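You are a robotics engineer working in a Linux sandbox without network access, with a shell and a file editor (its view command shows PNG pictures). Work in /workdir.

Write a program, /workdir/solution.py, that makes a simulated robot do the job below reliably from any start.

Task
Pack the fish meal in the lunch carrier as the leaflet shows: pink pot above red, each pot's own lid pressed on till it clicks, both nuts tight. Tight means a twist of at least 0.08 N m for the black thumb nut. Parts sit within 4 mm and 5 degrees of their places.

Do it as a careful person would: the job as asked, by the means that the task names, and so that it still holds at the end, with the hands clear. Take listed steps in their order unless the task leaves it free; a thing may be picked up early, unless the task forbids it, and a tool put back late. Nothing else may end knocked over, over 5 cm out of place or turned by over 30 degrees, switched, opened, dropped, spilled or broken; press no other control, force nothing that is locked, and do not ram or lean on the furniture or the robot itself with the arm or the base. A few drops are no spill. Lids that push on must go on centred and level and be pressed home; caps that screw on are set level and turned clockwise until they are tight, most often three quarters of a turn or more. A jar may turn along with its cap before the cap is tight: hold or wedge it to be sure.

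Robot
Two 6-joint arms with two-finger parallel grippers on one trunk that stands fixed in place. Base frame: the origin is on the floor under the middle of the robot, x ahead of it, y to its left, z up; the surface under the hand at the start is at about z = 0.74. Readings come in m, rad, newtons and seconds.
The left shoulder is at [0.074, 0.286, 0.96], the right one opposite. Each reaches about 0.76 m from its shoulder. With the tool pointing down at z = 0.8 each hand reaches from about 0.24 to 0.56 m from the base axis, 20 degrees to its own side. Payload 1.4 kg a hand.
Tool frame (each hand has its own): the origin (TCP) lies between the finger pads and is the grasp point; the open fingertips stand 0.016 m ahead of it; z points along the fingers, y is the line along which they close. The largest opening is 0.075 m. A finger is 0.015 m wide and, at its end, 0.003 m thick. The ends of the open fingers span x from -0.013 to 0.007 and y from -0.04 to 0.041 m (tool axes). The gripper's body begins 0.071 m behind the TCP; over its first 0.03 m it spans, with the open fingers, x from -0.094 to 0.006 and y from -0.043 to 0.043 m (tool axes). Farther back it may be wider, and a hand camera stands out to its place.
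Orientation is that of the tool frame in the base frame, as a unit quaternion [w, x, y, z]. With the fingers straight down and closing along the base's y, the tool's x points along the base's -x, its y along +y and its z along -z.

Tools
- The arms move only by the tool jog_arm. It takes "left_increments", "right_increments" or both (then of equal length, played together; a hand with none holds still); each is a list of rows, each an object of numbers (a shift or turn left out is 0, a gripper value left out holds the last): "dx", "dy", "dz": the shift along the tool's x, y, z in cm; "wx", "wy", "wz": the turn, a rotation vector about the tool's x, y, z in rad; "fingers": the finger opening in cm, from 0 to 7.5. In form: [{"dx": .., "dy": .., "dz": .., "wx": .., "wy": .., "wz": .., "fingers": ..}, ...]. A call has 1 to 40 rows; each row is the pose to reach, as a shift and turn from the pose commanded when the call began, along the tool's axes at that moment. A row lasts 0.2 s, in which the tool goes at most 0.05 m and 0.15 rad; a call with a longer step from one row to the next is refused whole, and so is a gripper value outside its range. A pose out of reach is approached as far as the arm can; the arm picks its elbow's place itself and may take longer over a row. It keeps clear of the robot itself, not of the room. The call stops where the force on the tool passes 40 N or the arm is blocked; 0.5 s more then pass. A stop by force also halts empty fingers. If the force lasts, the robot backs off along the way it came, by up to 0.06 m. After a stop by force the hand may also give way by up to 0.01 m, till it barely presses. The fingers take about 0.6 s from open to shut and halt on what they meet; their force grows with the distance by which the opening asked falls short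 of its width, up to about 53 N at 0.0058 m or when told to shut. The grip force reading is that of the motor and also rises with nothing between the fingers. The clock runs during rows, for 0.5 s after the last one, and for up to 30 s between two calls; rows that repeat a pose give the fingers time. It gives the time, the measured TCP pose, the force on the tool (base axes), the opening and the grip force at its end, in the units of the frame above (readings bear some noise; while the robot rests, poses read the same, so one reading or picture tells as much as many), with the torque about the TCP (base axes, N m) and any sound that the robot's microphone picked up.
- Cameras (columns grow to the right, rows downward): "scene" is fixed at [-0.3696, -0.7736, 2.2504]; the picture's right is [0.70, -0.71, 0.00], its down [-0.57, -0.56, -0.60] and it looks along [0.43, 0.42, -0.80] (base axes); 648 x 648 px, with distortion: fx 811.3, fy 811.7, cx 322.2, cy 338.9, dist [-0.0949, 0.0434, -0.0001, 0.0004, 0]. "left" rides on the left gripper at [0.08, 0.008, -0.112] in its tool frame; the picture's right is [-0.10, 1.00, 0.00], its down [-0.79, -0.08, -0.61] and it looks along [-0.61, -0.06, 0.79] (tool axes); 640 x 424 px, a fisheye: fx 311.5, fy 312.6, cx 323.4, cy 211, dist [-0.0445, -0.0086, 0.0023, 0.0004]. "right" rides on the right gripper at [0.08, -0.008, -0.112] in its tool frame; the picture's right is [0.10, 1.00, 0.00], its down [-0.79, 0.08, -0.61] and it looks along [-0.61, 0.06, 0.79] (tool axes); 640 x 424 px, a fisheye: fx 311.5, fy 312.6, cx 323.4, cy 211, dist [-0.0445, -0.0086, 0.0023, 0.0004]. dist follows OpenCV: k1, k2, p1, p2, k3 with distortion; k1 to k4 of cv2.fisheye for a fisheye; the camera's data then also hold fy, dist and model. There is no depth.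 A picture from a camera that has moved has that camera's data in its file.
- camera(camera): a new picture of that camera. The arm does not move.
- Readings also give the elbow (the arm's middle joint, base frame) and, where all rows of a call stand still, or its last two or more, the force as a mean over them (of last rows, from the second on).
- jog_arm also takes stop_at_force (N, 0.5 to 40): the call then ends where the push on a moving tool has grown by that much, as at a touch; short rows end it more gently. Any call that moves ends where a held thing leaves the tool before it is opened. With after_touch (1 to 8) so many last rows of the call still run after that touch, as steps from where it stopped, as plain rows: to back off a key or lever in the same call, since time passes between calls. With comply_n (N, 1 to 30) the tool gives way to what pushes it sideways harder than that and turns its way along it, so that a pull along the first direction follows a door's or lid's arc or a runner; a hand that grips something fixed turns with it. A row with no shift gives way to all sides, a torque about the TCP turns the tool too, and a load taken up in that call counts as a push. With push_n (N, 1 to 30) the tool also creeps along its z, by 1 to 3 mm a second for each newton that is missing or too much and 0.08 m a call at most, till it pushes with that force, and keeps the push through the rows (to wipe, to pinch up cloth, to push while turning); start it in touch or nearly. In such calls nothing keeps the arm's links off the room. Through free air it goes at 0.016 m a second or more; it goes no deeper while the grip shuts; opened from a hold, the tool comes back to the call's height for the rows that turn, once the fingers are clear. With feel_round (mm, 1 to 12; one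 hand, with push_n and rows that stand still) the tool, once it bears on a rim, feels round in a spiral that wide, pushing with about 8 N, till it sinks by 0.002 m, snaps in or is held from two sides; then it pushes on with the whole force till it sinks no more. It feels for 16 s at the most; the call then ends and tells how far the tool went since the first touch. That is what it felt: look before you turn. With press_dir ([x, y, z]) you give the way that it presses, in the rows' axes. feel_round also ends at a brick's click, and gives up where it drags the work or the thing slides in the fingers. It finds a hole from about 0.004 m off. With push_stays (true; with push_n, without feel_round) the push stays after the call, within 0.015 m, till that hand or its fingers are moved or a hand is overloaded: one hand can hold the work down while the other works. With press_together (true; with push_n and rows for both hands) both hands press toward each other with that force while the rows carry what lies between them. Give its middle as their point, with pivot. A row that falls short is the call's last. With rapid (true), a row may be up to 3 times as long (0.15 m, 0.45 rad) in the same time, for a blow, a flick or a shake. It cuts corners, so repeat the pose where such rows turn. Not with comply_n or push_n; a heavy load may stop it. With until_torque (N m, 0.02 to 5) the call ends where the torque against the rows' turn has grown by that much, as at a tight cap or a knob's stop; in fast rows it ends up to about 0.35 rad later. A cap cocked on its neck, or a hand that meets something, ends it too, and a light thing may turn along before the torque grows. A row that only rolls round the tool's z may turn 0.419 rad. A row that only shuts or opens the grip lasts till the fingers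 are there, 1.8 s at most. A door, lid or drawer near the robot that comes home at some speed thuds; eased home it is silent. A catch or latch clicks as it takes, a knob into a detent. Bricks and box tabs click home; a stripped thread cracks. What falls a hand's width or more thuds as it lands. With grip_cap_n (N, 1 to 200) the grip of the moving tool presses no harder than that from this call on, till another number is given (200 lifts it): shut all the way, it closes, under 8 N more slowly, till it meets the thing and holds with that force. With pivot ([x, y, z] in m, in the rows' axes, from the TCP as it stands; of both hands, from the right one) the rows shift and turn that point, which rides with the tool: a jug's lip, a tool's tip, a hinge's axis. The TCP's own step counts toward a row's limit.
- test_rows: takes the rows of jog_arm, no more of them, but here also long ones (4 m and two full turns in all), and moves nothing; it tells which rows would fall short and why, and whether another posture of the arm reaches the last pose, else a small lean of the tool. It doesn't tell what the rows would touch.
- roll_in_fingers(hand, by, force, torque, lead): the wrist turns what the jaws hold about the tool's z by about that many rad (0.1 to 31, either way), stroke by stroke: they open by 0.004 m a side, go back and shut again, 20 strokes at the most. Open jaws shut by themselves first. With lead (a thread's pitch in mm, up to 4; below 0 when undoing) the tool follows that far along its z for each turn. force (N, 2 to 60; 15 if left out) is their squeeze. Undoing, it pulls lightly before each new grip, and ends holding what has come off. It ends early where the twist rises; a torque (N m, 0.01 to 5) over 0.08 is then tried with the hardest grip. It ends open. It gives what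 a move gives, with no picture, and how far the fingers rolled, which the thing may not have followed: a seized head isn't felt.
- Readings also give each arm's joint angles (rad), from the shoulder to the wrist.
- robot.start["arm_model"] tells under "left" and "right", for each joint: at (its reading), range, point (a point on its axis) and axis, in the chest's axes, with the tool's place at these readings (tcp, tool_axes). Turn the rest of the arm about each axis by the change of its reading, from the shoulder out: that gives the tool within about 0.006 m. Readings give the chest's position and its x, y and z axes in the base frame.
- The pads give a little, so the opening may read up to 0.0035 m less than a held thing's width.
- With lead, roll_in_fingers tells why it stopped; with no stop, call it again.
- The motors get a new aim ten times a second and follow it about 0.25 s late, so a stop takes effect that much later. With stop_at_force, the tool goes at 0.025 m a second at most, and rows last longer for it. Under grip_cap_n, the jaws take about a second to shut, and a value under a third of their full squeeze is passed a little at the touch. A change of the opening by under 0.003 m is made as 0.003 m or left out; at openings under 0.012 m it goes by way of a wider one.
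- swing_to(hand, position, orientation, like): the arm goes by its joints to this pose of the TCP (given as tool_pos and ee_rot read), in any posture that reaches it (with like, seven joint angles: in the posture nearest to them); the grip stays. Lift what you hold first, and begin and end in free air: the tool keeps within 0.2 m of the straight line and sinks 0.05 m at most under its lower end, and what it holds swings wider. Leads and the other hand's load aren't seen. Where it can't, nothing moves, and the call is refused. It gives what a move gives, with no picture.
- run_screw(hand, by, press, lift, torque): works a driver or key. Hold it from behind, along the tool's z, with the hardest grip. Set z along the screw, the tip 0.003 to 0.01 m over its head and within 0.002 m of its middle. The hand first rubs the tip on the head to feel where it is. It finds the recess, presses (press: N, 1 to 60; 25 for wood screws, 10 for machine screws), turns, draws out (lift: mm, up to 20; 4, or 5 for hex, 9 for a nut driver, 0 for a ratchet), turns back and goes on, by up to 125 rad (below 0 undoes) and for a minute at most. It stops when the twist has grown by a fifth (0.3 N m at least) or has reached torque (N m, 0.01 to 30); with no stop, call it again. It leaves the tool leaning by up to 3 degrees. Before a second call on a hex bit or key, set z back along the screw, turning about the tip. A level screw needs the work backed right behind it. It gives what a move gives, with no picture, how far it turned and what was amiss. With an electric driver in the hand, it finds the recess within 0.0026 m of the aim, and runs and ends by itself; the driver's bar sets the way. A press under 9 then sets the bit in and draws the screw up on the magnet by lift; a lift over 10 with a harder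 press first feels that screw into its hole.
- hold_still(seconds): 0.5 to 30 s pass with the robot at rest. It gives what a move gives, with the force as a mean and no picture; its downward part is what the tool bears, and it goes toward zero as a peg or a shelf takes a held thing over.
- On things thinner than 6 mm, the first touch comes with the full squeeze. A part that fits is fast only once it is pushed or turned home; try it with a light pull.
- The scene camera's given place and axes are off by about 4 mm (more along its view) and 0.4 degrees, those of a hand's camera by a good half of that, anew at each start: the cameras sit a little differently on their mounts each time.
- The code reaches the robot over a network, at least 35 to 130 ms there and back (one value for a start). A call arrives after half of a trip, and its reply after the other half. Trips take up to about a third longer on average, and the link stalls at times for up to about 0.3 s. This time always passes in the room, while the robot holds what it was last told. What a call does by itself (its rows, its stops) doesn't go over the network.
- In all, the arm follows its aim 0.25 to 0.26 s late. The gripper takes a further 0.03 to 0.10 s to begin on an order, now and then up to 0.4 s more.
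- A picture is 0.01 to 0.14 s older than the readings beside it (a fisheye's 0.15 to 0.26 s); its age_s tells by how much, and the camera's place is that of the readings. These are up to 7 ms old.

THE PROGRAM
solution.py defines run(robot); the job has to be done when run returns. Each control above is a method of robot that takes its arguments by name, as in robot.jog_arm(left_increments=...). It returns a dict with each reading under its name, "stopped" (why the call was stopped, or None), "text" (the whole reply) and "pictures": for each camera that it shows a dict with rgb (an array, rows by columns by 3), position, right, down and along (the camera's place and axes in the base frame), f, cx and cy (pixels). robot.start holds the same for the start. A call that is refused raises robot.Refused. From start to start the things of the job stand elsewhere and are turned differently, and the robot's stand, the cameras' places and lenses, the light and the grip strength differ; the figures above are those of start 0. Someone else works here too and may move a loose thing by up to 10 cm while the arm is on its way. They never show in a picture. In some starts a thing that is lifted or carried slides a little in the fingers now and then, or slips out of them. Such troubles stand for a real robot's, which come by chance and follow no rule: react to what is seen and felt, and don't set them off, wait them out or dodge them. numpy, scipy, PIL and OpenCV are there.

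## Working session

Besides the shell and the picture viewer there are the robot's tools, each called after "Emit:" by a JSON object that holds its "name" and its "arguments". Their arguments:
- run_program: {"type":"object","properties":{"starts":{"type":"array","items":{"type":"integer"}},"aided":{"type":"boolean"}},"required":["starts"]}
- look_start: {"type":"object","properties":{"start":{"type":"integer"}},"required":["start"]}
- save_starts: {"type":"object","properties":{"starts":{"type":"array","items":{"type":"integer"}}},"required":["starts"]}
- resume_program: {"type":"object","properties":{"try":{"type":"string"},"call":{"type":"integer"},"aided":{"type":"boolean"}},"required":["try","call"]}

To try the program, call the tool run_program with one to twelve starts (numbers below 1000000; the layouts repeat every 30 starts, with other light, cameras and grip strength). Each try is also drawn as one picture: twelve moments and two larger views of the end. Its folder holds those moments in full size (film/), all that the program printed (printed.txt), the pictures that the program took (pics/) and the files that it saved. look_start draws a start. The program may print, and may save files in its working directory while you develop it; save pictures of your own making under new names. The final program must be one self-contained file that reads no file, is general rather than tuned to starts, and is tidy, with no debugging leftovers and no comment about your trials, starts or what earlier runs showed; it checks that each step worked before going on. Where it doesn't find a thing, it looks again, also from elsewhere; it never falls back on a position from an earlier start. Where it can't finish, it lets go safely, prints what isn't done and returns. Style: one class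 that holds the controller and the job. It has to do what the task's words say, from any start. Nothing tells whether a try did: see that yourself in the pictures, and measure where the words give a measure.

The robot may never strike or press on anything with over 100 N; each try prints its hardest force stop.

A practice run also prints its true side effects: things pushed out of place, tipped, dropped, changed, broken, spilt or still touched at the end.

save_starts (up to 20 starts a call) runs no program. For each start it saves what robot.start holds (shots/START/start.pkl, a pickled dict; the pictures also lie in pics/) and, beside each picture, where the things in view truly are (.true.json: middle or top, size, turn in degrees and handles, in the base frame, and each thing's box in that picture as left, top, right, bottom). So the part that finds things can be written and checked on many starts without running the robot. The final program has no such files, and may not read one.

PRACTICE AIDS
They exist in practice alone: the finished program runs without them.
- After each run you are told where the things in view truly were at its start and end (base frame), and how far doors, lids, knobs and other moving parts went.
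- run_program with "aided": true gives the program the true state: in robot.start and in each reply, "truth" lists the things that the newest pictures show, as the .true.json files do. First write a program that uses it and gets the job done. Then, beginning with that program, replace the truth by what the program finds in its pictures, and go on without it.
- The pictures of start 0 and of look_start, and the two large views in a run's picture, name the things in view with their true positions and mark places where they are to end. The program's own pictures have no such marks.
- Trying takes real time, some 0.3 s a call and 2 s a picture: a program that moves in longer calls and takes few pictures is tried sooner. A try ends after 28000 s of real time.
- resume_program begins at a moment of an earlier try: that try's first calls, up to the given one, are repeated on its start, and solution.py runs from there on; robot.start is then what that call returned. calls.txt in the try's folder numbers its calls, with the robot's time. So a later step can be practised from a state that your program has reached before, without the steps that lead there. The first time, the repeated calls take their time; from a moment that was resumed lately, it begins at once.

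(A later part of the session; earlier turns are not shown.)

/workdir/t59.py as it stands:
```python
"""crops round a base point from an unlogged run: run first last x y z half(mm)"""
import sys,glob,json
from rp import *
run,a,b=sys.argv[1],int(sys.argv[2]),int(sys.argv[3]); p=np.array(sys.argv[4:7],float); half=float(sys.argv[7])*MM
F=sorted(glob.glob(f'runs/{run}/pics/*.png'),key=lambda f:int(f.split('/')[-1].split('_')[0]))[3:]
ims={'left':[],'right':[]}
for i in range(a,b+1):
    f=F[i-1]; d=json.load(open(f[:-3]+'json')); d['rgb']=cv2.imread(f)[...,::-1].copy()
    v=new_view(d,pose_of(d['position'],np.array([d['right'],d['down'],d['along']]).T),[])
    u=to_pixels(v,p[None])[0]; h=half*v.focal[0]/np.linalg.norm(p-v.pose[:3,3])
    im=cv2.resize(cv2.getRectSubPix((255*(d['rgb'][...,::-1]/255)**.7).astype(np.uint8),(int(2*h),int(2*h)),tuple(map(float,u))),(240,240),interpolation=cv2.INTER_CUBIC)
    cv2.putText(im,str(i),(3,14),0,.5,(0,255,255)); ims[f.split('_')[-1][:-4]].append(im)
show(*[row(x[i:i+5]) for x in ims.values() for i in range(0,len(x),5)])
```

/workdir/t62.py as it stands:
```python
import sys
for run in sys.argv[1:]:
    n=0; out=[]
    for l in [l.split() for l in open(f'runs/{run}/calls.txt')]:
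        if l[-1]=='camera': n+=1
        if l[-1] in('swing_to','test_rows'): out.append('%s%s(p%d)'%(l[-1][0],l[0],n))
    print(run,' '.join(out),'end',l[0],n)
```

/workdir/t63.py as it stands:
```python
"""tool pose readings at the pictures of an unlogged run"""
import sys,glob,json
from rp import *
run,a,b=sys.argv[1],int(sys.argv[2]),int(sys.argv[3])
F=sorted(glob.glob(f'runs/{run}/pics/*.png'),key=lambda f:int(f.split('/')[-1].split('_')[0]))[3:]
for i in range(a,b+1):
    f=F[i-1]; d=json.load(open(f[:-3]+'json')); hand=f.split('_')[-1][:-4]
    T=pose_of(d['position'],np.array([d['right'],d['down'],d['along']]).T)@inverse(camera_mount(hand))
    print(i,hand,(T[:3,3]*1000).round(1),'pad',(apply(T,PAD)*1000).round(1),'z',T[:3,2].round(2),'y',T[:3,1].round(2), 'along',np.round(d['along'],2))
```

```bash
cd /workdir && sed -n 398,416p parts/f_job.py; cat parts/e_reach.py; python3 t62.py 030_start74 030_start75 030_start71; python3 t64.py 030
```

```text
                if side_miss(thing, mark) > 1.5 * MM:
                    self.home_in(arm, self.over(arm, mark, max(height_over(thing, mark), entry + gap)), MM)
                self.steer(arm, self.over(arm, mark, entry + gap), 0.01)
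                self.home_in(arm, self.over(arm, mark, entry + gap), max(0.8 * MM, gap / 8))
                self.confirm(arm, seat.base)
                if gap < 0.005 and side_miss(thing, mark) < 0.9 * MM:
                    break
            down = self.over(arm, mark, -0.009)
            if self.steer(arm, shift(z=entry + 0.002) @ down, 0.002):
                self.steer(arm, down, 0.008 if entry > 0.03 else 0.003)
            self.confirm(arm, seat.base)
            if self.on_rod(arm, seat) if thing.kind == "nut" else seated(thing, seat, 5 * MM):
                return
            self.steer(arm, self.over(arm, seat, entry + 0.014), 0.01)
            self.confirm(arm, seat.base)
        raise RuntimeError(f"the {thing.name} does not go in")

    def on_rod(self, arm, seat):
        """Tells whether the held nut is round its rod: it is low enough, and stays put when it is pulled aside."""


# ---------------------------------------------------------------- grips and ways

def handling(hand, tips, opening, parting, squeeze, width, entry=0, hover=30, pitch=22, pitches=range(-15, 58, 6)):
    """In mm, N and degrees: the fingertips' height on the part, the openings before, after and while holding
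    it, how far it sinks after meeting the carrier, the gap for a first look, and the best pitch of the hand."""
    return SimpleNamespace(hand=hand, tips=tips * MM, opening=opening * MM, parting=parting * MM, squeeze=squeeze,
                           width=width * MM, entry=entry * MM, hover=hover * MM, pitch=pitch * DEG,
                           pitches=np.array(pitches) * DEG)


HANDLING = {
    "frame": handling(None, 155, 30, 30, 200, 5.5, pitch=26, pitches=(14, 26, 38)),
    "rice tier": handling("left", 31.5, 18, 14, 200, 2.6, 36.5, 50, 22, (8, 15, 22, 29, 36, 43)),
    "cup tier": handling("left", 30.5, 18, 14, 200, 2.6, 36.5, 50, 22, (8, 15, 22, 29, 36, 43)),
    "pot": handling("right", 17, 62, 55, 12, 46.5, hover=52),
    "lid": handling("right", 1.5, 68, 60, 12, 52.7),
    "cover": handling("left", 9.5, 40, 36, 25, 23.2, hover=50, pitch=15),
    "handle": handling("right", 36, 36, 30, 200, 13.2, hover=20, pitch=-5, pitches=(-15, -5, 5, 15)),
    "nut": handling("right", 3, 42, 33, 20, 25, hover=20, pitch=12),
}
BODY_FRONT, BODY_TOP = 0.165, 0.86
PAD, TIPS, SLEEVE = np.array([[1, 0, 16], [4, 0, 16], [-2, 0, 7]]) * MM


def grip_at(height, pitch):
    """The tool's pose with its pads on the z axis and its tips at this height."""
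    return shift(z=height + 5 * MM * abs(np.sin(pitch))) @ pointing(0, pitch) @ pose_of(-PAD)


def grips_of(kind, packing):
    """Yields the ways to hold a part: a cost, and the tool's pose in the part's axes."""
    how, spots = HANDLING[kind], [np.eye(4)]
    if kind == "frame":
        spots = [shift(ROD_X) @ turn(2, heading * DEG) for heading in range(0, 360, 15)]
    elif "tier" in kind:
        spots = [turn(2, heading * DEG) @ shift(y=y) for y in (-0.0595, 0.0595) for heading in range(-40, 41, 10)]
    for spot, pitch in product(spots, how.pitches):
        cost = abs(pitch - how.pitch) / (20 * DEG)
        if kind == "nut" and packing:
            # Seen from straight above, a nut that stands on a rod's end looks like one that is on the rod.
            cost += max(3 * DEG - pitch, 0) / (2 * DEG)
        if kind == "handle":
            for lean in range(-36, 37, 9):
                yield cost + abs(lean) / 30, shift(z=how.tips) @ pointing(0, pitch, lean * DEG) @ pose_of(-SLEEVE)
        else:
            yield cost, spot @ grip_at(how.tips, pitch)
        if kind == "nut":
            yield cost + 1.5, shift(-0.002) @ grip_at(how.tips + 0.005, pitch)


def turning_grip(nut, heading, pitch, height=0.0):
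    """The tool's pose that has a nut well inside the fingers' width."""
    return upright(nut.pose[:3, 3] + height * UP, heading) @ shift(-0.003) @ grip_at(HANDLING["nut"].tips, pitch)


def lattice(corners):
    """Points on the faces of a block with eight corners."""
    corners = np.reshape(corners, (2, 2, 2, 3))
    for axis in range(3):
        first, last = corners.take(0, axis), corners.take(1, axis)
        corners = np.linspace(first, last, int(np.linalg.norm(last - first, axis=-1).max() / 0.008) + 2, axis=axis)
    outer = np.ones(corners.shape[:3], bool)
    outer[1:-1, 1:-1, 1:-1] = False
    return corners[outer]


# The gripper's rail, its motor, the wrist, the camera and the camera's bracket.
HAND_BODY = np.concatenate([lattice(np.array(list(product(*box))) * MM) for box in (
    ((-94, 6), (-43, 43), (-100, -71)), ((-92, -60), (-18, 18), (-125, -100)), ((-72, -16), (-28, 28), (-190, -100)),
    ((72, 102), (-20, 20), (-138, -108)), ((-16, 80), (-15, 15), (-160, -140)))])


def hand_points(*openings):
    fingers = [finger_corners(opening, side) for opening in openings for side in (1, -1)]
    return np.concatenate([HAND_BODY] + [lattice(finger[i:i + 2]) for finger in fingers for i in range(4)])


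def foot_points(thing):
    """Points round the lower rims of a thing, in its own axes."""
    angles = np.arange(32) * np.pi / 16
    circle = np.c_[np.cos(angles), np.sin(angles), 0 * angles]
    return np.concatenate([row[:3] + row[7] * circle for row in thing.shape.drums])


def clearance(pose, points, drums):
    """The least distance, up to 2 cm, at which a hand's points pass the drums, the table and the robot's body
    on their way down to a pose."""
    points, drums = apply(pose, points), drums.copy()
    drop = np.where(drums[:, 5] > 0.5, drums[:, 2] - TABLE, 0)
    drums[:, :3] -= drop[:, None] * drums[:, 3:6]
    drums[:, 6] += drop
    trunk = np.maximum(points[:, 0] - BODY_FRONT, points[:, 2] - BODY_TOP).min()
    room = min(0.02, trunk, points[:len(HAND_BODY), 2].min() - TRAY - 0.003)
    ends = np.stack([drums[:, :3], drums[:, :3] + drums[:, 3:6] * drums[:, 6:7]])
    low, high = ends.min(0) - drums[:, 7:8] - 0.02, ends.max(0) + drums[:, 7:8] + 0.02
    for i in np.flatnonzero(((low < points.max(0)) & (high > points.min(0))).all(1)):
        near = points[((points > low[i]) & (points < high[i])).all(1)]
        room = distances(near, drums[i:i + 1]).min(initial=room)
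    return room


def strain(arm, pose, lift, points, drums):
    """What it costs to bring a hand down to a pose from a lift above it: joints near their stops, little room,
    the robot's body in the camera's way."""
    ease = min(slack(arm, pose), slack(arm, shift(z=lift) @ pose))
    room = clearance(pose, points, drums) if ease > 0.12 else 0
    if room < MM:
        return np.inf
    sight = apply(pose, np.array([PAD, arm.mount[:3, 3]]))
    shade = BODY_FRONT + 0.018 - np.interp(BODY_TOP, sight[:, 2], sight[:, 0])
    return (max(3.5 - 10 * ease, 0) ** 2 + max(3 - room / 0.004, 0) ** 2 + max(shade / 0.007, 0) ** 2
            + 0.3 * angles_for(arm, pose)[5] ** 2)


def headroom(points, drums, floor):
    """How far the points have to rise to pass well over the drums and a floor."""
    middle, lying = drums[:, :3] + drums[:, 3:6] * drums[:, 6:7] / 2, np.abs(drums[:, 5]) < 0.5
    radius = np.where(lying, drums[:, 6] / 2, drums[:, 7])
    top = middle[:, 2] + np.where(lying, drums[:, 7], drums[:, 6] / 2)
    near = np.hypot(points[:, :1] - middle[:, 0], points[:, 1:2] - middle[:, 1]) < radius + 0.015
    return (np.where(near, top + 0.02, floor).max(1, initial=floor) - points[:, 2]).max()


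def alike(a, b):
    return apart(a, b) < 0.025 and np.linalg.norm(rotvec(a @ inverse(b))) < 0.35


def between(a, b, step):
    """Poses on the straight line from a (left out) to b, at most a step apart."""
    run, spin = b[:3, 3] - a[:3, 3], rotvec(b @ inverse(a))
    count = int(max(np.linalg.norm(run), np.linalg.norm(spin) / 4) / step) + 1
    return [pose_of(a[:3, 3] + share * run, Rotation.from_rotvec(share * spin).as_matrix() @ a[:3, :3])
            for share in np.arange(1, count + 1) / count]


def azimuth_of(arm, pose):
    x, y, _ = pose[:3, 3] - shoulder(arm.hand)
    return np.arctan2(y, x)


def arc(arm, a, b, height):
    """Poses at one height that swing round the shoulder from over a to over b and keep a load upright."""
    def polar(pose):
        azimuth = azimuth_of(arm, pose)
        heading = azimuth + wrap(np.arctan2(-pose[0, 1], pose[1, 1]) - azimuth)
        tilt = rotvec(turn(2, -heading) @ pose @ turn(1, np.pi))
        return np.array([apart(pose, pose_of(shoulder(arm.hand))), azimuth, heading, *tilt])

    start, end = polar(a), polar(b)
    count = int(max(apart(a, b) / 0.025, np.abs(end - start)[2:].max() / 0.11)) + 2
    return [upright([*shoulder(arm.hand)[:2], height], azimuth) @ shift(radius) @ turn(2, heading - azimuth)
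            @ screw(np.array([0, 0, 0, *tilt])) @ turn(1, np.pi)
            for radius, azimuth, heading, *tilt in np.linspace(start, end, count)]


def within_reach(arm, pose):
    """The pose, or the nearest one toward or away from the shoulder that the arm takes with ease."""
    azimuth = azimuth_of(arm, pose)
    for pull in sorted(np.arange(-40, 21) * 0.005, key=abs):
        moved = shift(pull * np.cos(azimuth), pull * np.sin(azimuth)) @ pose
        if slack(arm, moved) > 0.1:
            return moved
    raise RuntimeError("a pose on the way is out of reach")


# ---------------------------------------------------------------- places in the carrier

def new_seat(base, offset, mouth=0.0):
    """A place on another part (or on the table, with no base); what guides a part in stands a mouth higher."""
    return SimpleNamespace(base=base, offset=offset, mouth=mouth)


def seat_pose(seat):
    mouth = (seat.base.pose if seat.base else np.eye(4)) @ seat.offset @ shift(z=seat.mouth)
    return upright(mouth[:3, 3] - seat.mouth * UP, yaw_of(mouth))


def rod_seat(frame, height, x=0.0):
    return new_seat(frame, shift(x, 0, height), ROD_TOP - height)


def shifted_seat(seat, vector):
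    return new_seat(seat.base, pose_of(vector @ seat.base.pose[:3, :3]) @ seat.offset, seat.mouth)


def side_miss(thing, seat):
    """How far, as seen from above, a part's holes or its foot are from being over its place."""
    points = np.array([[x, 0, HANDLING[thing.kind].entry] for x in ((0,) if thing.shape.round else (-ROD_X, ROD_X))])
    return np.linalg.norm((apply(thing.pose, points) - apply(seat_pose(seat), points))[:, :2], axis=1).max()


def height_over(thing, seat):
    return thing.pose[2, 3] - seat_pose(seat)[2, 3]


def seated(thing, seat, tolerance=3.3 * MM):
    """Tells whether a part is down in its place, and not on a rim or a rod's end or beside it."""
    miss = inverse(seat.base.pose @ seat.offset) @ thing.pose
    sideways = np.hypot(*miss[:2, 3]) + ROD_X * abs(yaw_of(miss)) * (not thing.shape.round)
    return sideways < 7 * MM and miss[2, 3] + thing.shape.radius * np.sin(tilt_of(miss)) / 2 < tolerance
030_start74 s1(p0) s2(p0) t45(p16) t46(p16) t47(p16) t48(p16) t49(p16) t50(p16) t51(p16) t52(p16) t53(p16) t54(p16) t102(p22) t177(p38) t259(p56) s263(p57) t285(p65) t349(p81) t408(p97) t507(p121) t581(p139) t653(p155) t718(p173) t775(p189) t859(p213) t931(p231) t989(p247) t1054(p263) t1055(p263) t1056(p263) t1432(p337) s1714(p425) t1732(p427) s2058(p521) t2076(p523) s2344(p601) t2363(p603) s2686(p699) t2704(p701) s3004(p787) t3023(p789) s3338(p875) t3356(p877) s3582(p947) end 3601 949
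030_start75 s1(p0) s2(p0) t45(p16) t46(p16) t93(p22) t196(p44) t270(p60) s279(p61) t282(p61) t356(p79) t425(p95) t500(p113) t579(p131) t668(p153) t730(p169) t800(p187) t888(p209) t984(p231) t1052(p249) t1130(p269) s1196(p287) t1198(p287) s1553(p373) t1571(p375) t1572(p375) t1573(p375) t1607(p381) s1916(p457) t1934(p459) s2430(p561) t2449(p563) s2775(p643) t2793(p645) s3208(p739) end 3229 741
030_start71 s1(p0) s2(p0) t46(p16) t47(p16) t96(p22) t212(p44) t290(p60) t362(p78) t429(p96) t503(p114) s521(p118) t565(p134) t566(p134) t567(p134) s608(p143) t653(p159) t654(p159) t655(p159) s692(p168) t737(p184) t738(p184) t739(p184) s744(p186) t789(p202) t790(p202) t791(p202) s796(p204) t841(p220) t842(p220) t843(p220) s848(p222) t893(p238) t894(p238) t895(p238) s900(p240) end 904 240
030_start70 l+28:1 l+23:8 l+22:6 r+31:6 r+19:1 r+1:7 r+7:7 r+26:7 l+5:2 l+23:9 r+31:6 r+7:4 r+7:6 r+7:7 r+19:10 l+18:6 r-5:6 r+19:20 r+25:24
030_start71 r+21:1 l+21:9 l+21:6 r+34:7 r-2:7 r+4:7 r+22:8 r+16:10 r+34:10 r-4:7 r-5:7 r-5:7
030_start72 l+31:3 l+31:1 l+22:6 l+22:6 r+35:6 r+5:6 r+11:7 r+28:9 l+25:6 r+35:6 r+4:8 r+11:16 r+29:8 l+16:6 r-3:36 r-4:16 r-13:1 r-1:1 r+23:25 r+23:46 r+23:21
030_start73 r+26:1 l+21:9 l+21:8 r+34:6 r-4:6 r+10:7 r+26:7 l+20:7 r+35:9 r+1:6 r+24:1 r+10:8 r+29:7 l+14:6 r-2:9 r+18:1 r+8:1 r+21:20 r+16:25
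030_start74 r+25:1 l+23:6 l+23:7 r+5:2 r+31:6 r+7:6 r+7:10 r+19:7 l+22:6 r+31:7 r+7:6 r+7:10 r+25:7 l+15:6 r-7:6 r+37:35 r+19:43 r+19:46 r+19:38 r+22:47 r+20:42 r+14:42 r+22:34
030_start75 r+29:1 l+23:9 l+23:6 r+54:7 r-2:6 r+13:7 r+29:7 l+22:9 r+37:6 r+7:7 r+11:9 r+31:9 l+14:7 r-2:8 r+17:7 r+19:42 r+12:1 r+19:37 r+18:50 r+18:39 r+16:46
030_start76 l+26:1 l+22:6 l+22:9 r+32:6 r+2:6 r+8:7 r+28:7 l+22:6 r+32:6 r+8:6 r+13:10 r+20:7 l+4:2 l+16:6 r-6:9 r+22:21 r+40:19
030_start77 r+27:1 l+22:8 l+21:7 r+33:6 r+22:1 r+3:7 r+9:10 r+29:14 l+20:7 r+33:9 r+21:1 r+9:7 r+8:12 r+27:8 l+6:2 l+12:6 r-7:9 r-7:11 r+22:18 r+33:24
030_start78 r+23:1 l+23:9 l+21:9 r+30:6 r+5:8 r+12:7 r+20:7 l+22:4 l+22:6 r+30:6 r+18:1 r+6:6 r+15:8 r+18:8 l+14:6 r-6:8 r-6:1 r+30:21 r+30:20
030_start83 r+28:1 l+21:9 l+22:6 r+37:6 r+0:8 r+12:7 r+22:10 l+22:9 r+37:6 r+7:8 r+13:7 r+31:9 l+15:6 r-2:6 r+1:1 r+19:22 r+19:21
```

```bash
cd /workdir && ls runs/030_start74 | head; ls runs/030_start74/film; python3 t63.py 030_start74 338 380 | cut -c1-150
```

```text
calls.txt
film
film.png
pics
printed.txt
solution.py
00_0s.png
01_79s.png
02_163s.png
03_313s.png
04_592s.png
05_904s.png
06_1118s.png
07_1533s.png
08_2092s.png
09_2707s.png
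10_3000s.png
11_3477s.png
338 right [ 305.4 -464.9  815.3] pad [ 308.8 -467.4  799.8] z [ 0.26 -0.19 -0.95] y [0.64 0.77 0.02] along [ 0.68 -0.48 -0.55]
339 right [ 305.9 -464.7  783.5] pad [ 309.4 -467.2  768. ] z [ 0.26 -0.19 -0.95] y [0.64 0.77 0.02] along [ 0.68 -0.48 -0.55]
340 right [ 306.2 -463.9  762.6] pad [ 309.6 -466.5  747.1] z [ 0.25 -0.2  -0.95] y [0.64 0.77 0.01] along [ 0.68 -0.48 -0.55]
341 right [ 305.1 -462.8  779.1] pad [ 308.3 -465.4  763.6] z [ 0.25 -0.2  -0.95] y [0.64 0.77 0.01] along [ 0.68 -0.48 -0.56]
342 right [297.2  37.7 969.6] pad [295.5  42.3 954.3] z [-0.12  0.35 -0.93] y [-0.98 -0.21  0.05] along [-0.26  0.82 -0.51]
343 left [439.1 212.1 946.6] pad [440.9 207.8 931.3] z [ 0.15 -0.32 -0.94] y [ 0.88  0.47 -0.02] along [ 0.33 -0.78 -0.53]
344 right [300.7  42.7 961.5] pad [298.9  47.5 946.3] z [-0.12  0.35 -0.93] y [-0.98 -0.21  0.05] along [-0.27  0.82 -0.5 ]
345 left [439.2 212.1 946.6] pad [441.1 207.8 931.3] z [ 0.15 -0.32 -0.94] y [ 0.88  0.47 -0.02] along [ 0.33 -0.78 -0.53]
346 right [302.5  41.9 956.5] pad [300.7  46.6 941.3] z [-0.12  0.35 -0.93] y [-0.98 -0.2   0.05] along [-0.26  0.82 -0.51]
347 left [439.2 212.1 946.6] pad [441.1 207.8 931.3] z [ 0.15 -0.32 -0.94] y [ 0.88  0.47 -0.02] along [ 0.33 -0.78 -0.53]
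348 right [302.7  41.1 954.1] pad [301.1  45.7 938.8] z [-0.11  0.34 -0.93] y [-0.98 -0.19  0.05] along [-0.25  0.82 -0.52]
349 left [439.2 212.1 946.7] pad [441.1 207.8 931.3] z [ 0.15 -0.32 -0.94] y [ 0.88  0.47 -0.02] along [ 0.33 -0.78 -0.53]
350 right [299.4  43.1 953.7] pad [297.7  47.6 938.4] z [-0.11  0.34 -0.94] y [-0.98 -0.2   0.05] along [-0.25  0.82 -0.52]
351 left [439.2 212.1 946.7] pad [441.1 207.8 931.3] z [ 0.15 -0.32 -0.94] y [ 0.88  0.47 -0.02] along [ 0.33 -0.78 -0.53]
352 right [300.3  42.6 953.6] pad [298.6  47.2 938.4] z [-0.12  0.34 -0.93] y [-0.98 -0.21  0.05] along [-0.26  0.81 -0.52]
353 left [439.2 212.1 946.7] pad [441.1 207.8 931.3] z [ 0.15 -0.32 -0.94] y [ 0.88  0.47 -0.02] along [ 0.33 -0.78 -0.53]
354 right [303.6  41.6 953.9] pad [302.   46.2 938.6] z [-0.11  0.34 -0.93] y [-0.98 -0.19  0.05] along [-0.24  0.82 -0.52]
355 left [439.3 212.1 946.8] pad [441.2 207.8 931.5] z [ 0.15 -0.32 -0.94] y [ 0.88  0.47 -0.02] along [ 0.33 -0.78 -0.53]
356 right [302.7  42.1 950.4] pad [301.1  46.6 935.1] z [-0.11  0.34 -0.93] y [-0.98 -0.19  0.05] along [-0.25  0.82 -0.52]
357 left [439.3 212.  946.8] pad [441.2 207.7 931.5] z [ 0.15 -0.32 -0.94] y [ 0.88  0.47 -0.02] along [ 0.33 -0.78 -0.53]
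358 right [302.3  40.8 963.2] pad [300.6  45.1 947.9] z [-0.12  0.33 -0.94] y [-0.98 -0.19  0.05] along [-0.25  0.81 -0.53]
359 left [439.3 212.1 946.8] pad [441.2 207.8 931.5] z [ 0.15 -0.32 -0.94] y [ 0.88  0.47 -0.02] along [ 0.33 -0.78 -0.53]
360 right [301.2  41.1 961.6] pad [299.6  45.6 946.3] z [-0.11  0.34 -0.93] y [-0.98 -0.19  0.05] along [-0.25  0.82 -0.52]
361 left [439.3 212.1 946.8] pad [441.2 207.8 931.5] z [ 0.15 -0.32 -0.94] y [ 0.88  0.47 -0.02] along [ 0.33 -0.78 -0.52]
362 right [301.8  41.7 958.5] pad [300.2  46.2 943.2] z [-0.11  0.34 -0.93] y [-0.98 -0.19  0.05] along [-0.25  0.82 -0.52]
363 left [439.3 212.1 946.8] pad [441.2 207.8 931.5] z [ 0.15 -0.32 -0.94] y [ 0.88  0.47 -0.02] along [ 0.33 -0.78 -0.52]
364 right [300.9  44.  952.2] pad [299.2  48.5 936.9] z [-0.11  0.34 -0.93] y [-0.98 -0.19  0.05] along [-0.25  0.82 -0.52]
365 left [439.3 212.1 946.8] pad [441.2 207.8 931.5] z [ 0.15 -0.32 -0.94] y [ 0.88  0.47 -0.02] along [ 0.33 -0.78 -0.52]
366 right [301.1  43.1 953.5] pad [299.4  47.7 938.2] z [-0.12  0.34 -0.93] y [-0.98 -0.19  0.06] along [-0.25  0.82 -0.51]
367 left [439.3 212.1 946.9] pad [441.2 207.8 931.5] z [ 0.15 -0.32 -0.94] y [ 0.88  0.47 -0.02] along [ 0.33 -0.78 -0.52]
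368 right [301.7  42.5 955.9] pad [299.9  47.  940.7] z [-0.12  0.34 -0.93] y [-0.98 -0.2   0.05] along [-0.25  0.82 -0.52]
369 left [439.4 212.1 946.9] pad [441.3 207.8 931.5] z [ 0.15 -0.32 -0.94] y [ 0.88  0.47 -0.02] along [ 0.33 -0.78 -0.52]
370 right [302.4  41.5 954.2] pad [300.8  46.  938.9] z [-0.11  0.34 -0.93] y [-0.98 -0.2   0.05] along [-0.25  0.82 -0.52]
371 left [439.4 212.1 946.9] pad [441.3 207.8 931.5] z [ 0.15 -0.32 -0.94] y [ 0.88  0.47 -0.02] along [ 0.33 -0.78 -0.52]
372 right [302.2  44.6 950.1] pad [300.7  49.1 934.8] z [-0.11  0.34 -0.93] y [-0.98 -0.19  0.04] along [-0.24  0.82 -0.52]
373 left [439.4 212.1 946.9] pad [441.3 207.8 931.6] z [ 0.15 -0.32 -0.94] y [ 0.88  0.47 -0.02] along [ 0.33 -0.78 -0.52]
374 right [298.9  45.3 960.5] pad [297.   49.8 945.2] z [-0.13  0.34 -0.93] y [-0.98 -0.2   0.06] along [-0.26  0.81 -0.52]
375 left [439.4 212.1 946.9] pad [441.3 207.8 931.6] z [ 0.15 -0.32 -0.94] y [ 0.88  0.47 -0.02] along [ 0.33 -0.78 -0.52]
376 right [300.1  42.6 961.1] pad [298.4  47.3 945.9] z [-0.12  0.35 -0.93] y [-0.98 -0.21  0.05] along [-0.26  0.82 -0.51]
377 left [439.4 212.1 946.9] pad [441.3 207.8 931.6] z [ 0.15 -0.32 -0.94] y [ 0.88  0.47 -0.02] along [ 0.33 -0.78 -0.52]
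378 right [302.6  40.2 959.4] pad [300.8  44.9 944.2] z [-0.12  0.35 -0.93] y [-0.98 -0.21  0.05] along [-0.26  0.82 -0.51]
379 left [439.4 212.1 946.9] pad [441.3 207.8 931.6] z [ 0.15 -0.32 -0.94] y [ 0.88  0.47 -0.02] along [ 0.33 -0.78 -0.52]
380 right [302.5  40.7 954.7] pad [300.9  45.2 939.4] z [-0.11  0.34 -0.93] y [-0.98 -0.2   0.05] along [-0.25  0.82 -0.52]
```

```bash
cd /workdir && ls runs/030_start74/*.* ; cat parts/d_find.py | sed -n 150,280p
```

```text
runs/030_start74/calls.txt
runs/030_start74/film.png
runs/030_start74/printed.txt
runs/030_start74/solution.py
        found, around = [], known + chosen
        for kind in sorted(set(kinds) & {kind for kind, _ in wanted}):
            poses = candidates(kind, views, box, TABLE if kind == "frame" else TRAY)
            things = [new_thing(kind, pose) for pose in poses]
            things = [t for t in things if all(room_between(t, other) > -0.012 for other in around)]
            for thing in things[:4 + 2 * sum(k == kind for k, _ in wanted)]:
                near = nearest_views(views, thing.pose, 5)
                refine([thing], near, around, spread(2, 2.5, 0.3, 1.5))
                if kind in ("frame", "rice tier", "cup tier"):
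                    turn_to_fit(thing, near)
                    refine([thing], near, around, spread(1, 1, 0.3, 1.5))
                colour = colour_of(thing, near, around)
                if kind in ("pot", "lid", "nut"):
                    thing = new_thing(kind, thing.pose, colour)
                elif "tier" in kind:
                    thing = new_thing("rice tier" if colour in FISH else "cup tier", thing.pose)
                found.append((support([thing], near, around + [thing]), thing))
        for score, thing in sorted(found, key=lambda entry: -entry[0]):
            clear = all(room_between(thing, other) > -0.005 for other in known + chosen)
            if score > SEEN and clear and (thing.kind, thing.colour) in wanted:
                wanted.remove((thing.kind, thing.colour))
                chosen.append(thing)
    return chosen


def find_trays(views):
    """The corners of the two trays: rectangles that are greener just inside than just outside."""
    box = (0.1, 0.86, -0.66, 0.66)
    colours = np.log(seen_from_above(views, box, TRAY + 0.005)[1] + np.float32(8))
    green = colours[..., 1] - colours[..., 0]
    green = np.clip(green - np.median(green), 0, 0.3)
    x, y = np.meshgrid(*[np.arange(-140, 141) * CELL] * 2)
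    best, yaws, trays = np.zeros_like(green), np.zeros_like(green), []
    for yaw in np.arange(-15, 16) * DEG:
        outside = np.maximum(np.abs(x * np.cos(yaw) + y * np.sin(yaw)) - TRAY_SIZE[0] / 2,
                             np.abs(y * np.cos(yaw) - x * np.sin(yaw)) - TRAY_SIZE[1] / 2)
        template = np.float32(-np.sign(outside) * (np.abs(outside) < 0.01))
        votes = cv2.filter2D(green, -1, template, borderType=cv2.BORDER_CONSTANT)
        yaws[votes > best], best = yaw, np.maximum(best, votes)
    for _ in range(2):
        row, column = np.unravel_index(best.argmax(), best.shape)
        middle = box[0] + column * CELL, box[2] + row * CELL
        trays.append(cv2.boxPoints((middle, TRAY_SIZE, yaws[row, column] / DEG)))
        best[max(row - 230, 0):row + 230] = 0
    return trays


def depth_in(trays, pose):
    """How far inside a tray's edge a place is; below 0 beside the trays."""
    return max((cv2.pointPolygonTest(tray, tuple(pose[:2, 3]), True) for tray in trays), default=-1.0)


def rims_of(trays):
    """The trays' rims as lying cylinders."""
    rows = [np.empty((0, 10))]
    for tray in trays:
        corners = tray + 0.025 * (tray.mean(0) - tray)
        for start, run in zip(corners, np.roll(corners, -1, 0) - corners):
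            length = np.linalg.norm(run)
            rows.append([[*start, TRAY + 0.003, *run / length, 0, length, 0.004, 0, False]])
    return np.concatenate(rows)


def camera_pose(arm, q):
    return placed(arm, q) @ screw(arm.fix[9:]) @ arm.mount


def calibrate(arms, views, things, pairs, tolerances):
    """Settles each arm's errors (joint angles, foot, camera mount) so that all its views agree."""
    blocks = []
    for arm in arms:
        members = []
        for view in views:
            if view.arm is arm:
                tool, twists = forward(arm.hand, view.q + arm.fix[:6])
                mount = about(tool[:3, 3]) @ np.kron(np.eye(2), tool[:3, :3])
                members.append((view, np.c_[twists, np.eye(6)[:, :3], mount]))
        blocks.append((np.r_[JOINT_ERROR, 0.01, 0.01, 0.005, spread(0.5, 0.5, 0.25, 0.25)], members))
    blocks += [(JOINT_PLAY, [(view, forward(view.arm.hand, view.q)[1])]) for view in views]
    blocks += [block(spread(5, 1.5, 0.3, 3), thing) for thing in things]
    fit = new_fit(views, things, blocks)
    known = np.concatenate([arm.fix for arm in arms] + [view.play for view in views])
    fit.values[:len(known)] = known
    for tolerance in tolerances:
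        polish(fit, 1.5, [epipolar_equations(*pair, tolerance) for pair in pairs])
        for arm, part in zip(arms, fit.parts):
            arm.fix = fit.values[part].copy()
        for view, part in zip(views, fit.parts[len(arms):]):
            view.play = fit.values[part].copy()
            view.pose = camera_pose(view.arm, view.q + view.play)


def locate(views, group, target, held, tool, scenery):
    """Settles a group of things and a held one in the first view's frame; a second view sees them from aside."""
    own, aside = views[:1], views[1:]
    blocks = [block(spread(0.6, 0.6, 0.3, 0.5) if t.seat else spread(2.5, 1.5, 2 if t.shape.round else 0.5, 2), t)
              for t in group]
    whole, stages = len(blocks), []
    if group:
        blocks.append(block(spread(3, 2, 0.4, 2 if group[0].seat else 0.5), *group))
        stages.append((whole, aside or own))
    if aside:
        blocks.append(block(spread(3, 2.5, 0.6, 0.6), *group, *aside))
        stages.append((whole + 1, own))
    if held:
        slip = (2.5, 0.7, 2.5, 0.7, 2.5, 0.7) if held.shape.round else (3, 1, 3, 2.5, 2, 3)
        stages.append((len(blocks), own))
        blocks.append((np.multiply(slip, np.repeat([MM, DEG], 3)),
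                       [(held, about(apply(tool, PAD)) @ np.kron(np.eye(2), tool[:3, :3]))]))
    if aside:
        stages += [(index, views) for index, _ in stages]
    if target and not target.seat:
        stages.append((group.index(target), views))
    fit = new_fit(views, group + [held] * bool(held), blocks, scenery)
    for index, judges in stages:
        search(fit, index, judges, 0.2 if held and index == len(blocks) - 1 else 0)
    for reach in (1.5, 1.0, 0.7, 0.7):
        polish(fit, reach)


def settle_distance(thing, own, aside, things):
    """Slides a small held thing along its own camera's ray, which hardly shows how far off it is, to where the
    second view has it. The fingers are not masked there, as their masks would cover most of it."""
    line = outline(thing, SimpleNamespace(**{**vars(aside), "mask": free_mask(aside, [])}), drums_of(things))
    if line:
        ray, steps = thing.pose[:3, 3] + thing.shape.height / 2 * UP - own.pose[:3, 3], np.arange(-18, 19) / 2
        twists = np.outer(steps * MM / np.linalg.norm(ray), np.r_[ray, 0, 0, 0])
        scores = edge_match(line, aside.edges[0], twists).sum(1) - 0.04 * steps ** 2 + 2 * (steps == 0)
        thing.pose = screw(twists[scores.argmax()]) @ thing.pose
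```

```bash
cd /workdir && python3 t59.py 030_start74 346 375 0.300 0.047 0.935 28
```

```text
(no output)
```

View /workdir/tmp/v.png

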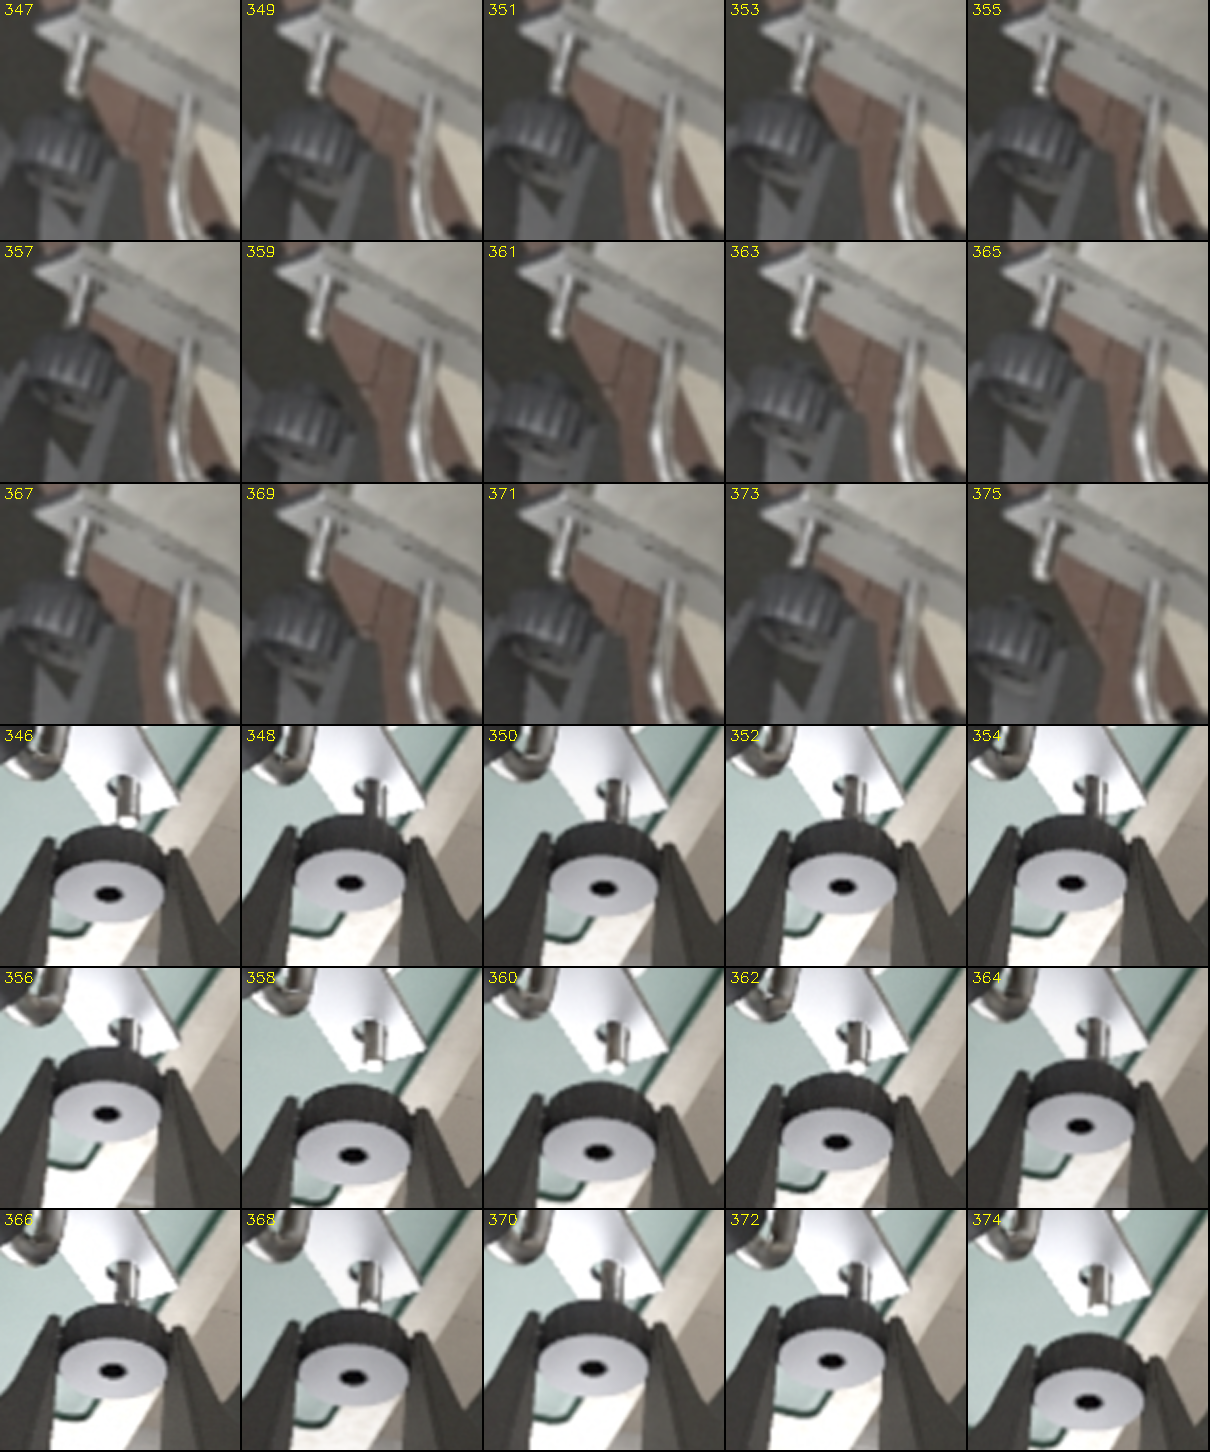

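```bash
cd /workdir && python3 t63.py 030_start75 268 312 | cut -c1-110; sed -n 1185,1200p runs/030_start75/calls.txt
```

```text
268 right [340.4  26.1 984.3] pad [346.4  28.4 969.6] z [ 0.33  0.19 -0.92] y [-0.69 -0.62 -0.37] along [-0.17
269 left [443.6 227.  943.5] pad [445.4 222.7 928.1] z [ 0.14 -0.32 -0.94] y [ 0.86  0.5  -0.04] along [ 0.36 
270 right [ 299.8 -349.8  824.2] pad [ 300.8 -353.3  808.6] z [ 0.06 -0.28 -0.96] y [ 1.   -0.01  0.06] along 
271 right [ 299.5 -354.7  791.7] pad [ 300.5 -358.2  776.1] z [ 0.06 -0.28 -0.96] y [ 1.   -0.01  0.07] along 
272 right [ 300.1 -354.4  770.8] pad [ 301.1 -358.   755.3] z [ 0.06 -0.29 -0.96] y [ 1.   -0.01  0.06] along 
273 right [ 297.4 -353.9  789.3] pad [ 298.3 -357.5  773.7] z [ 0.05 -0.28 -0.96] y [ 1.   -0.02  0.06] along 
274 right [293.1  75.6 978.6] pad [292.8  80.  963.2] z [-0.03  0.33 -0.94] y [-0.97 -0.22 -0.04] along [-0.22
275 left [443.4 227.2 943.5] pad [445.2 222.8 928.2] z [ 0.14 -0.32 -0.94] y [ 0.86  0.5  -0.04] along [ 0.36 
276 right [289.5  77.4 969.3] pad [289.2  81.5 953.8] z [-0.03  0.31 -0.95] y [-0.97 -0.22 -0.04] along [-0.22
277 left [443.4 227.2 943.5] pad [445.2 222.8 928.2] z [ 0.14 -0.32 -0.94] y [ 0.86  0.5  -0.04] along [ 0.36 
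278 right [288.8  77.2 964.5] pad [288.6  81.3 949.1] z [-0.03  0.32 -0.95] y [-0.98 -0.22 -0.04] along [-0.22
279 left [443.4 227.2 943.5] pad [445.2 222.8 928.2] z [ 0.14 -0.32 -0.94] y [ 0.86  0.5  -0.04] along [ 0.36 
280 right [289.7  75.4 963.3] pad [289.5  79.5 947.8] z [-0.03  0.31 -0.95] y [-0.98 -0.21 -0.04] along [-0.21
281 left [443.5 227.2 943.5] pad [445.3 222.9 928.2] z [ 0.14 -0.32 -0.94] y [ 0.86  0.5  -0.04] along [ 0.36 
282 right [290.7  76.3 949.6] pad [290.5  80.4 934.1] z [-0.03  0.31 -0.95] y [-0.98 -0.22 -0.04] along [-0.21
283 left [443.5 227.2 943.6] pad [445.3 222.9 928.3] z [ 0.14 -0.32 -0.94] y [ 0.86  0.5  -0.04] along [ 0.36 
284 right [286.7  76.  955.8] pad [286.6  80.1 940.3] z [-0.02  0.32 -0.95] y [-0.97 -0.22 -0.05] along [-0.21
285 left [443.5 227.3 943.6] pad [445.3 222.9 928.3] z [ 0.14 -0.32 -0.94] y [ 0.86  0.5  -0.04] along [ 0.36 
286 right [289.6  76.5 992.7] pad [289.5  80.7 977.3] z [-0.02  0.32 -0.95] y [-0.98 -0.22 -0.05] along [-0.21
287 left [443.5 227.3 943.7] pad [445.3 222.9 928.3] z [ 0.14 -0.32 -0.94] y [ 0.86  0.5  -0.04] along [ 0.36 
288 right [ 366.1 -249.5  820.1] pad [ 370.3 -248.9  804.6] z [ 0.33  0.05 -0.94] y [-0.16  0.99 -0.01] along 
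289 right [ 364.5 -249.1  786.9] pad [ 368.7 -248.5  771.5] z [ 0.32  0.05 -0.95] y [-0.16  0.99 -0.01] along 
290 right [ 364.  -250.4  767.4] pad [ 368.1 -249.9  751.9] z [ 0.32  0.04 -0.95] y [-0.16  0.99 -0.01] along 
291 right [ 360.8 -250.3  783.5] pad [ 364.8 -249.8  768. ] z [ 0.31  0.04 -0.95] y [-0.16  0.99 -0.01] along 
292 right [288.2  75.  966.3] pad [289.   79.6 951. ] z [ 0.04  0.35 -0.94] y [-1.   -0.05 -0.07] along [-0.07
293 left [443.4 227.3 943.8] pad [445.2 222.9 928.5] z [ 0.14 -0.32 -0.94] y [ 0.86  0.5  -0.04] along [ 0.36 
294 right [286.7  78.1 966.8] pad [287.3  82.7 951.4] z [ 0.03  0.34 -0.94] y [-1.   -0.06 -0.06] along [-0.08
295 left [443.4 227.3 943.8] pad [445.2 222.9 928.5] z [ 0.14 -0.32 -0.94] y [ 0.86  0.5  -0.04] along [ 0.36 
296 right [285.8  77.  961.9] pad [286.2  81.3 946.4] z [ 0.02  0.32 -0.95] y [-1.   -0.07 -0.04] along [-0.09
297 left [443.4 227.3 943.8] pad [445.2 222.9 928.5] z [ 0.14 -0.32 -0.94] y [ 0.86  0.5  -0.04] along [ 0.36 
298 right [286.3  77.7 960.6] pad [286.7  82.  945.2] z [ 0.02  0.32 -0.95] y [-1.   -0.07 -0.05] along [-0.09
299 left [443.4 227.2 943.8] pad [445.3 222.9 928.5] z [ 0.14 -0.32 -0.94] y [ 0.86  0.5  -0.04] along [ 0.36 
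300 right [287.5  76.4 960.5] pad [287.9  80.8 945. ] z [ 0.02  0.33 -0.94] y [-1.   -0.06 -0.04] along [-0.09
301 left [443.4 227.2 943.9] pad [445.3 222.9 928.5] z [ 0.14 -0.32 -0.94] y [ 0.86  0.5  -0.04] along [ 0.36 
302 right [287.6  76.9 959.8] pad [288.   81.2 944.3] z [ 0.02  0.33 -0.95] y [-1.   -0.06 -0.04] along [-0.09
303 left [443.4 227.2 944. ] pad [445.3 222.9 928.7] z [ 0.15 -0.32 -0.94] y [ 0.86  0.5  -0.04] along [ 0.36 
304 right [286.9  73.  960.5] pad [287.1  76.8 944.9] z [ 0.    0.3  -0.95] y [-1.   -0.06 -0.02] along [-0.1 
305 left [443.4 227.2 944. ] pad [445.3 222.9 928.7] z [ 0.15 -0.32 -0.94] y [ 0.86  0.5  -0.04] along [ 0.36 
306 right [287.5  74.8 964.4] pad [287.9  79.  949. ] z [ 0.02  0.32 -0.95] y [-1.   -0.07 -0.04] along [-0.09
307 left [443.4 227.2 944. ] pad [445.3 222.9 928.7] z [ 0.15 -0.32 -0.94] y [ 0.86  0.5  -0.04] along [ 0.36 
308 right [287.4  75.  963.3] pad [287.8  79.4 947.9] z [ 0.02  0.33 -0.94] y [-1.   -0.06 -0.05] along [-0.08
309 left [443.4 227.2 944. ] pad [445.3 222.9 928.7] z [ 0.15 -0.32 -0.94] y [ 0.86  0.5  -0.04] along [ 0.36 
310 right [287.6  76.9 960.6] pad [288.   81.2 945.2] z [ 0.02  0.32 -0.95] y [-1.   -0.06 -0.04] along [-0.09
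311 left [443.5 227.2 944. ] pad [445.3 222.8 928.7] z [ 0.15 -0.32 -0.94] y [ 0.86  0.5  -0.04] along [ 0.36 
312 right [286.9  77.5 960.1] pad [287.4  81.8 944.7] z [ 0.03  0.33 -0.94] y [-1.   -0.06 -0.05] along [-0.08
1185 1175.3 s camera
1186 1177.5 s jog_arm
1187 1178.3 s jog_arm
1188 1179.5 s jog_arm
1189 1180.3 s jog_arm
1190 1181.2 s jog_arm
1191 1182.0 s jog_arm
1192 1182.8 s jog_arm
1193 1183.6 s jog_arm
1194 1183.7 s camera
1195 1183.8 s camera
1196 1185.6 s swing_to
1197 1186.8 s jog_arm
1198 1188.3 s test_rows
1199 1193.0 s jog_arm
1200 1194.6 s jog_arm
```

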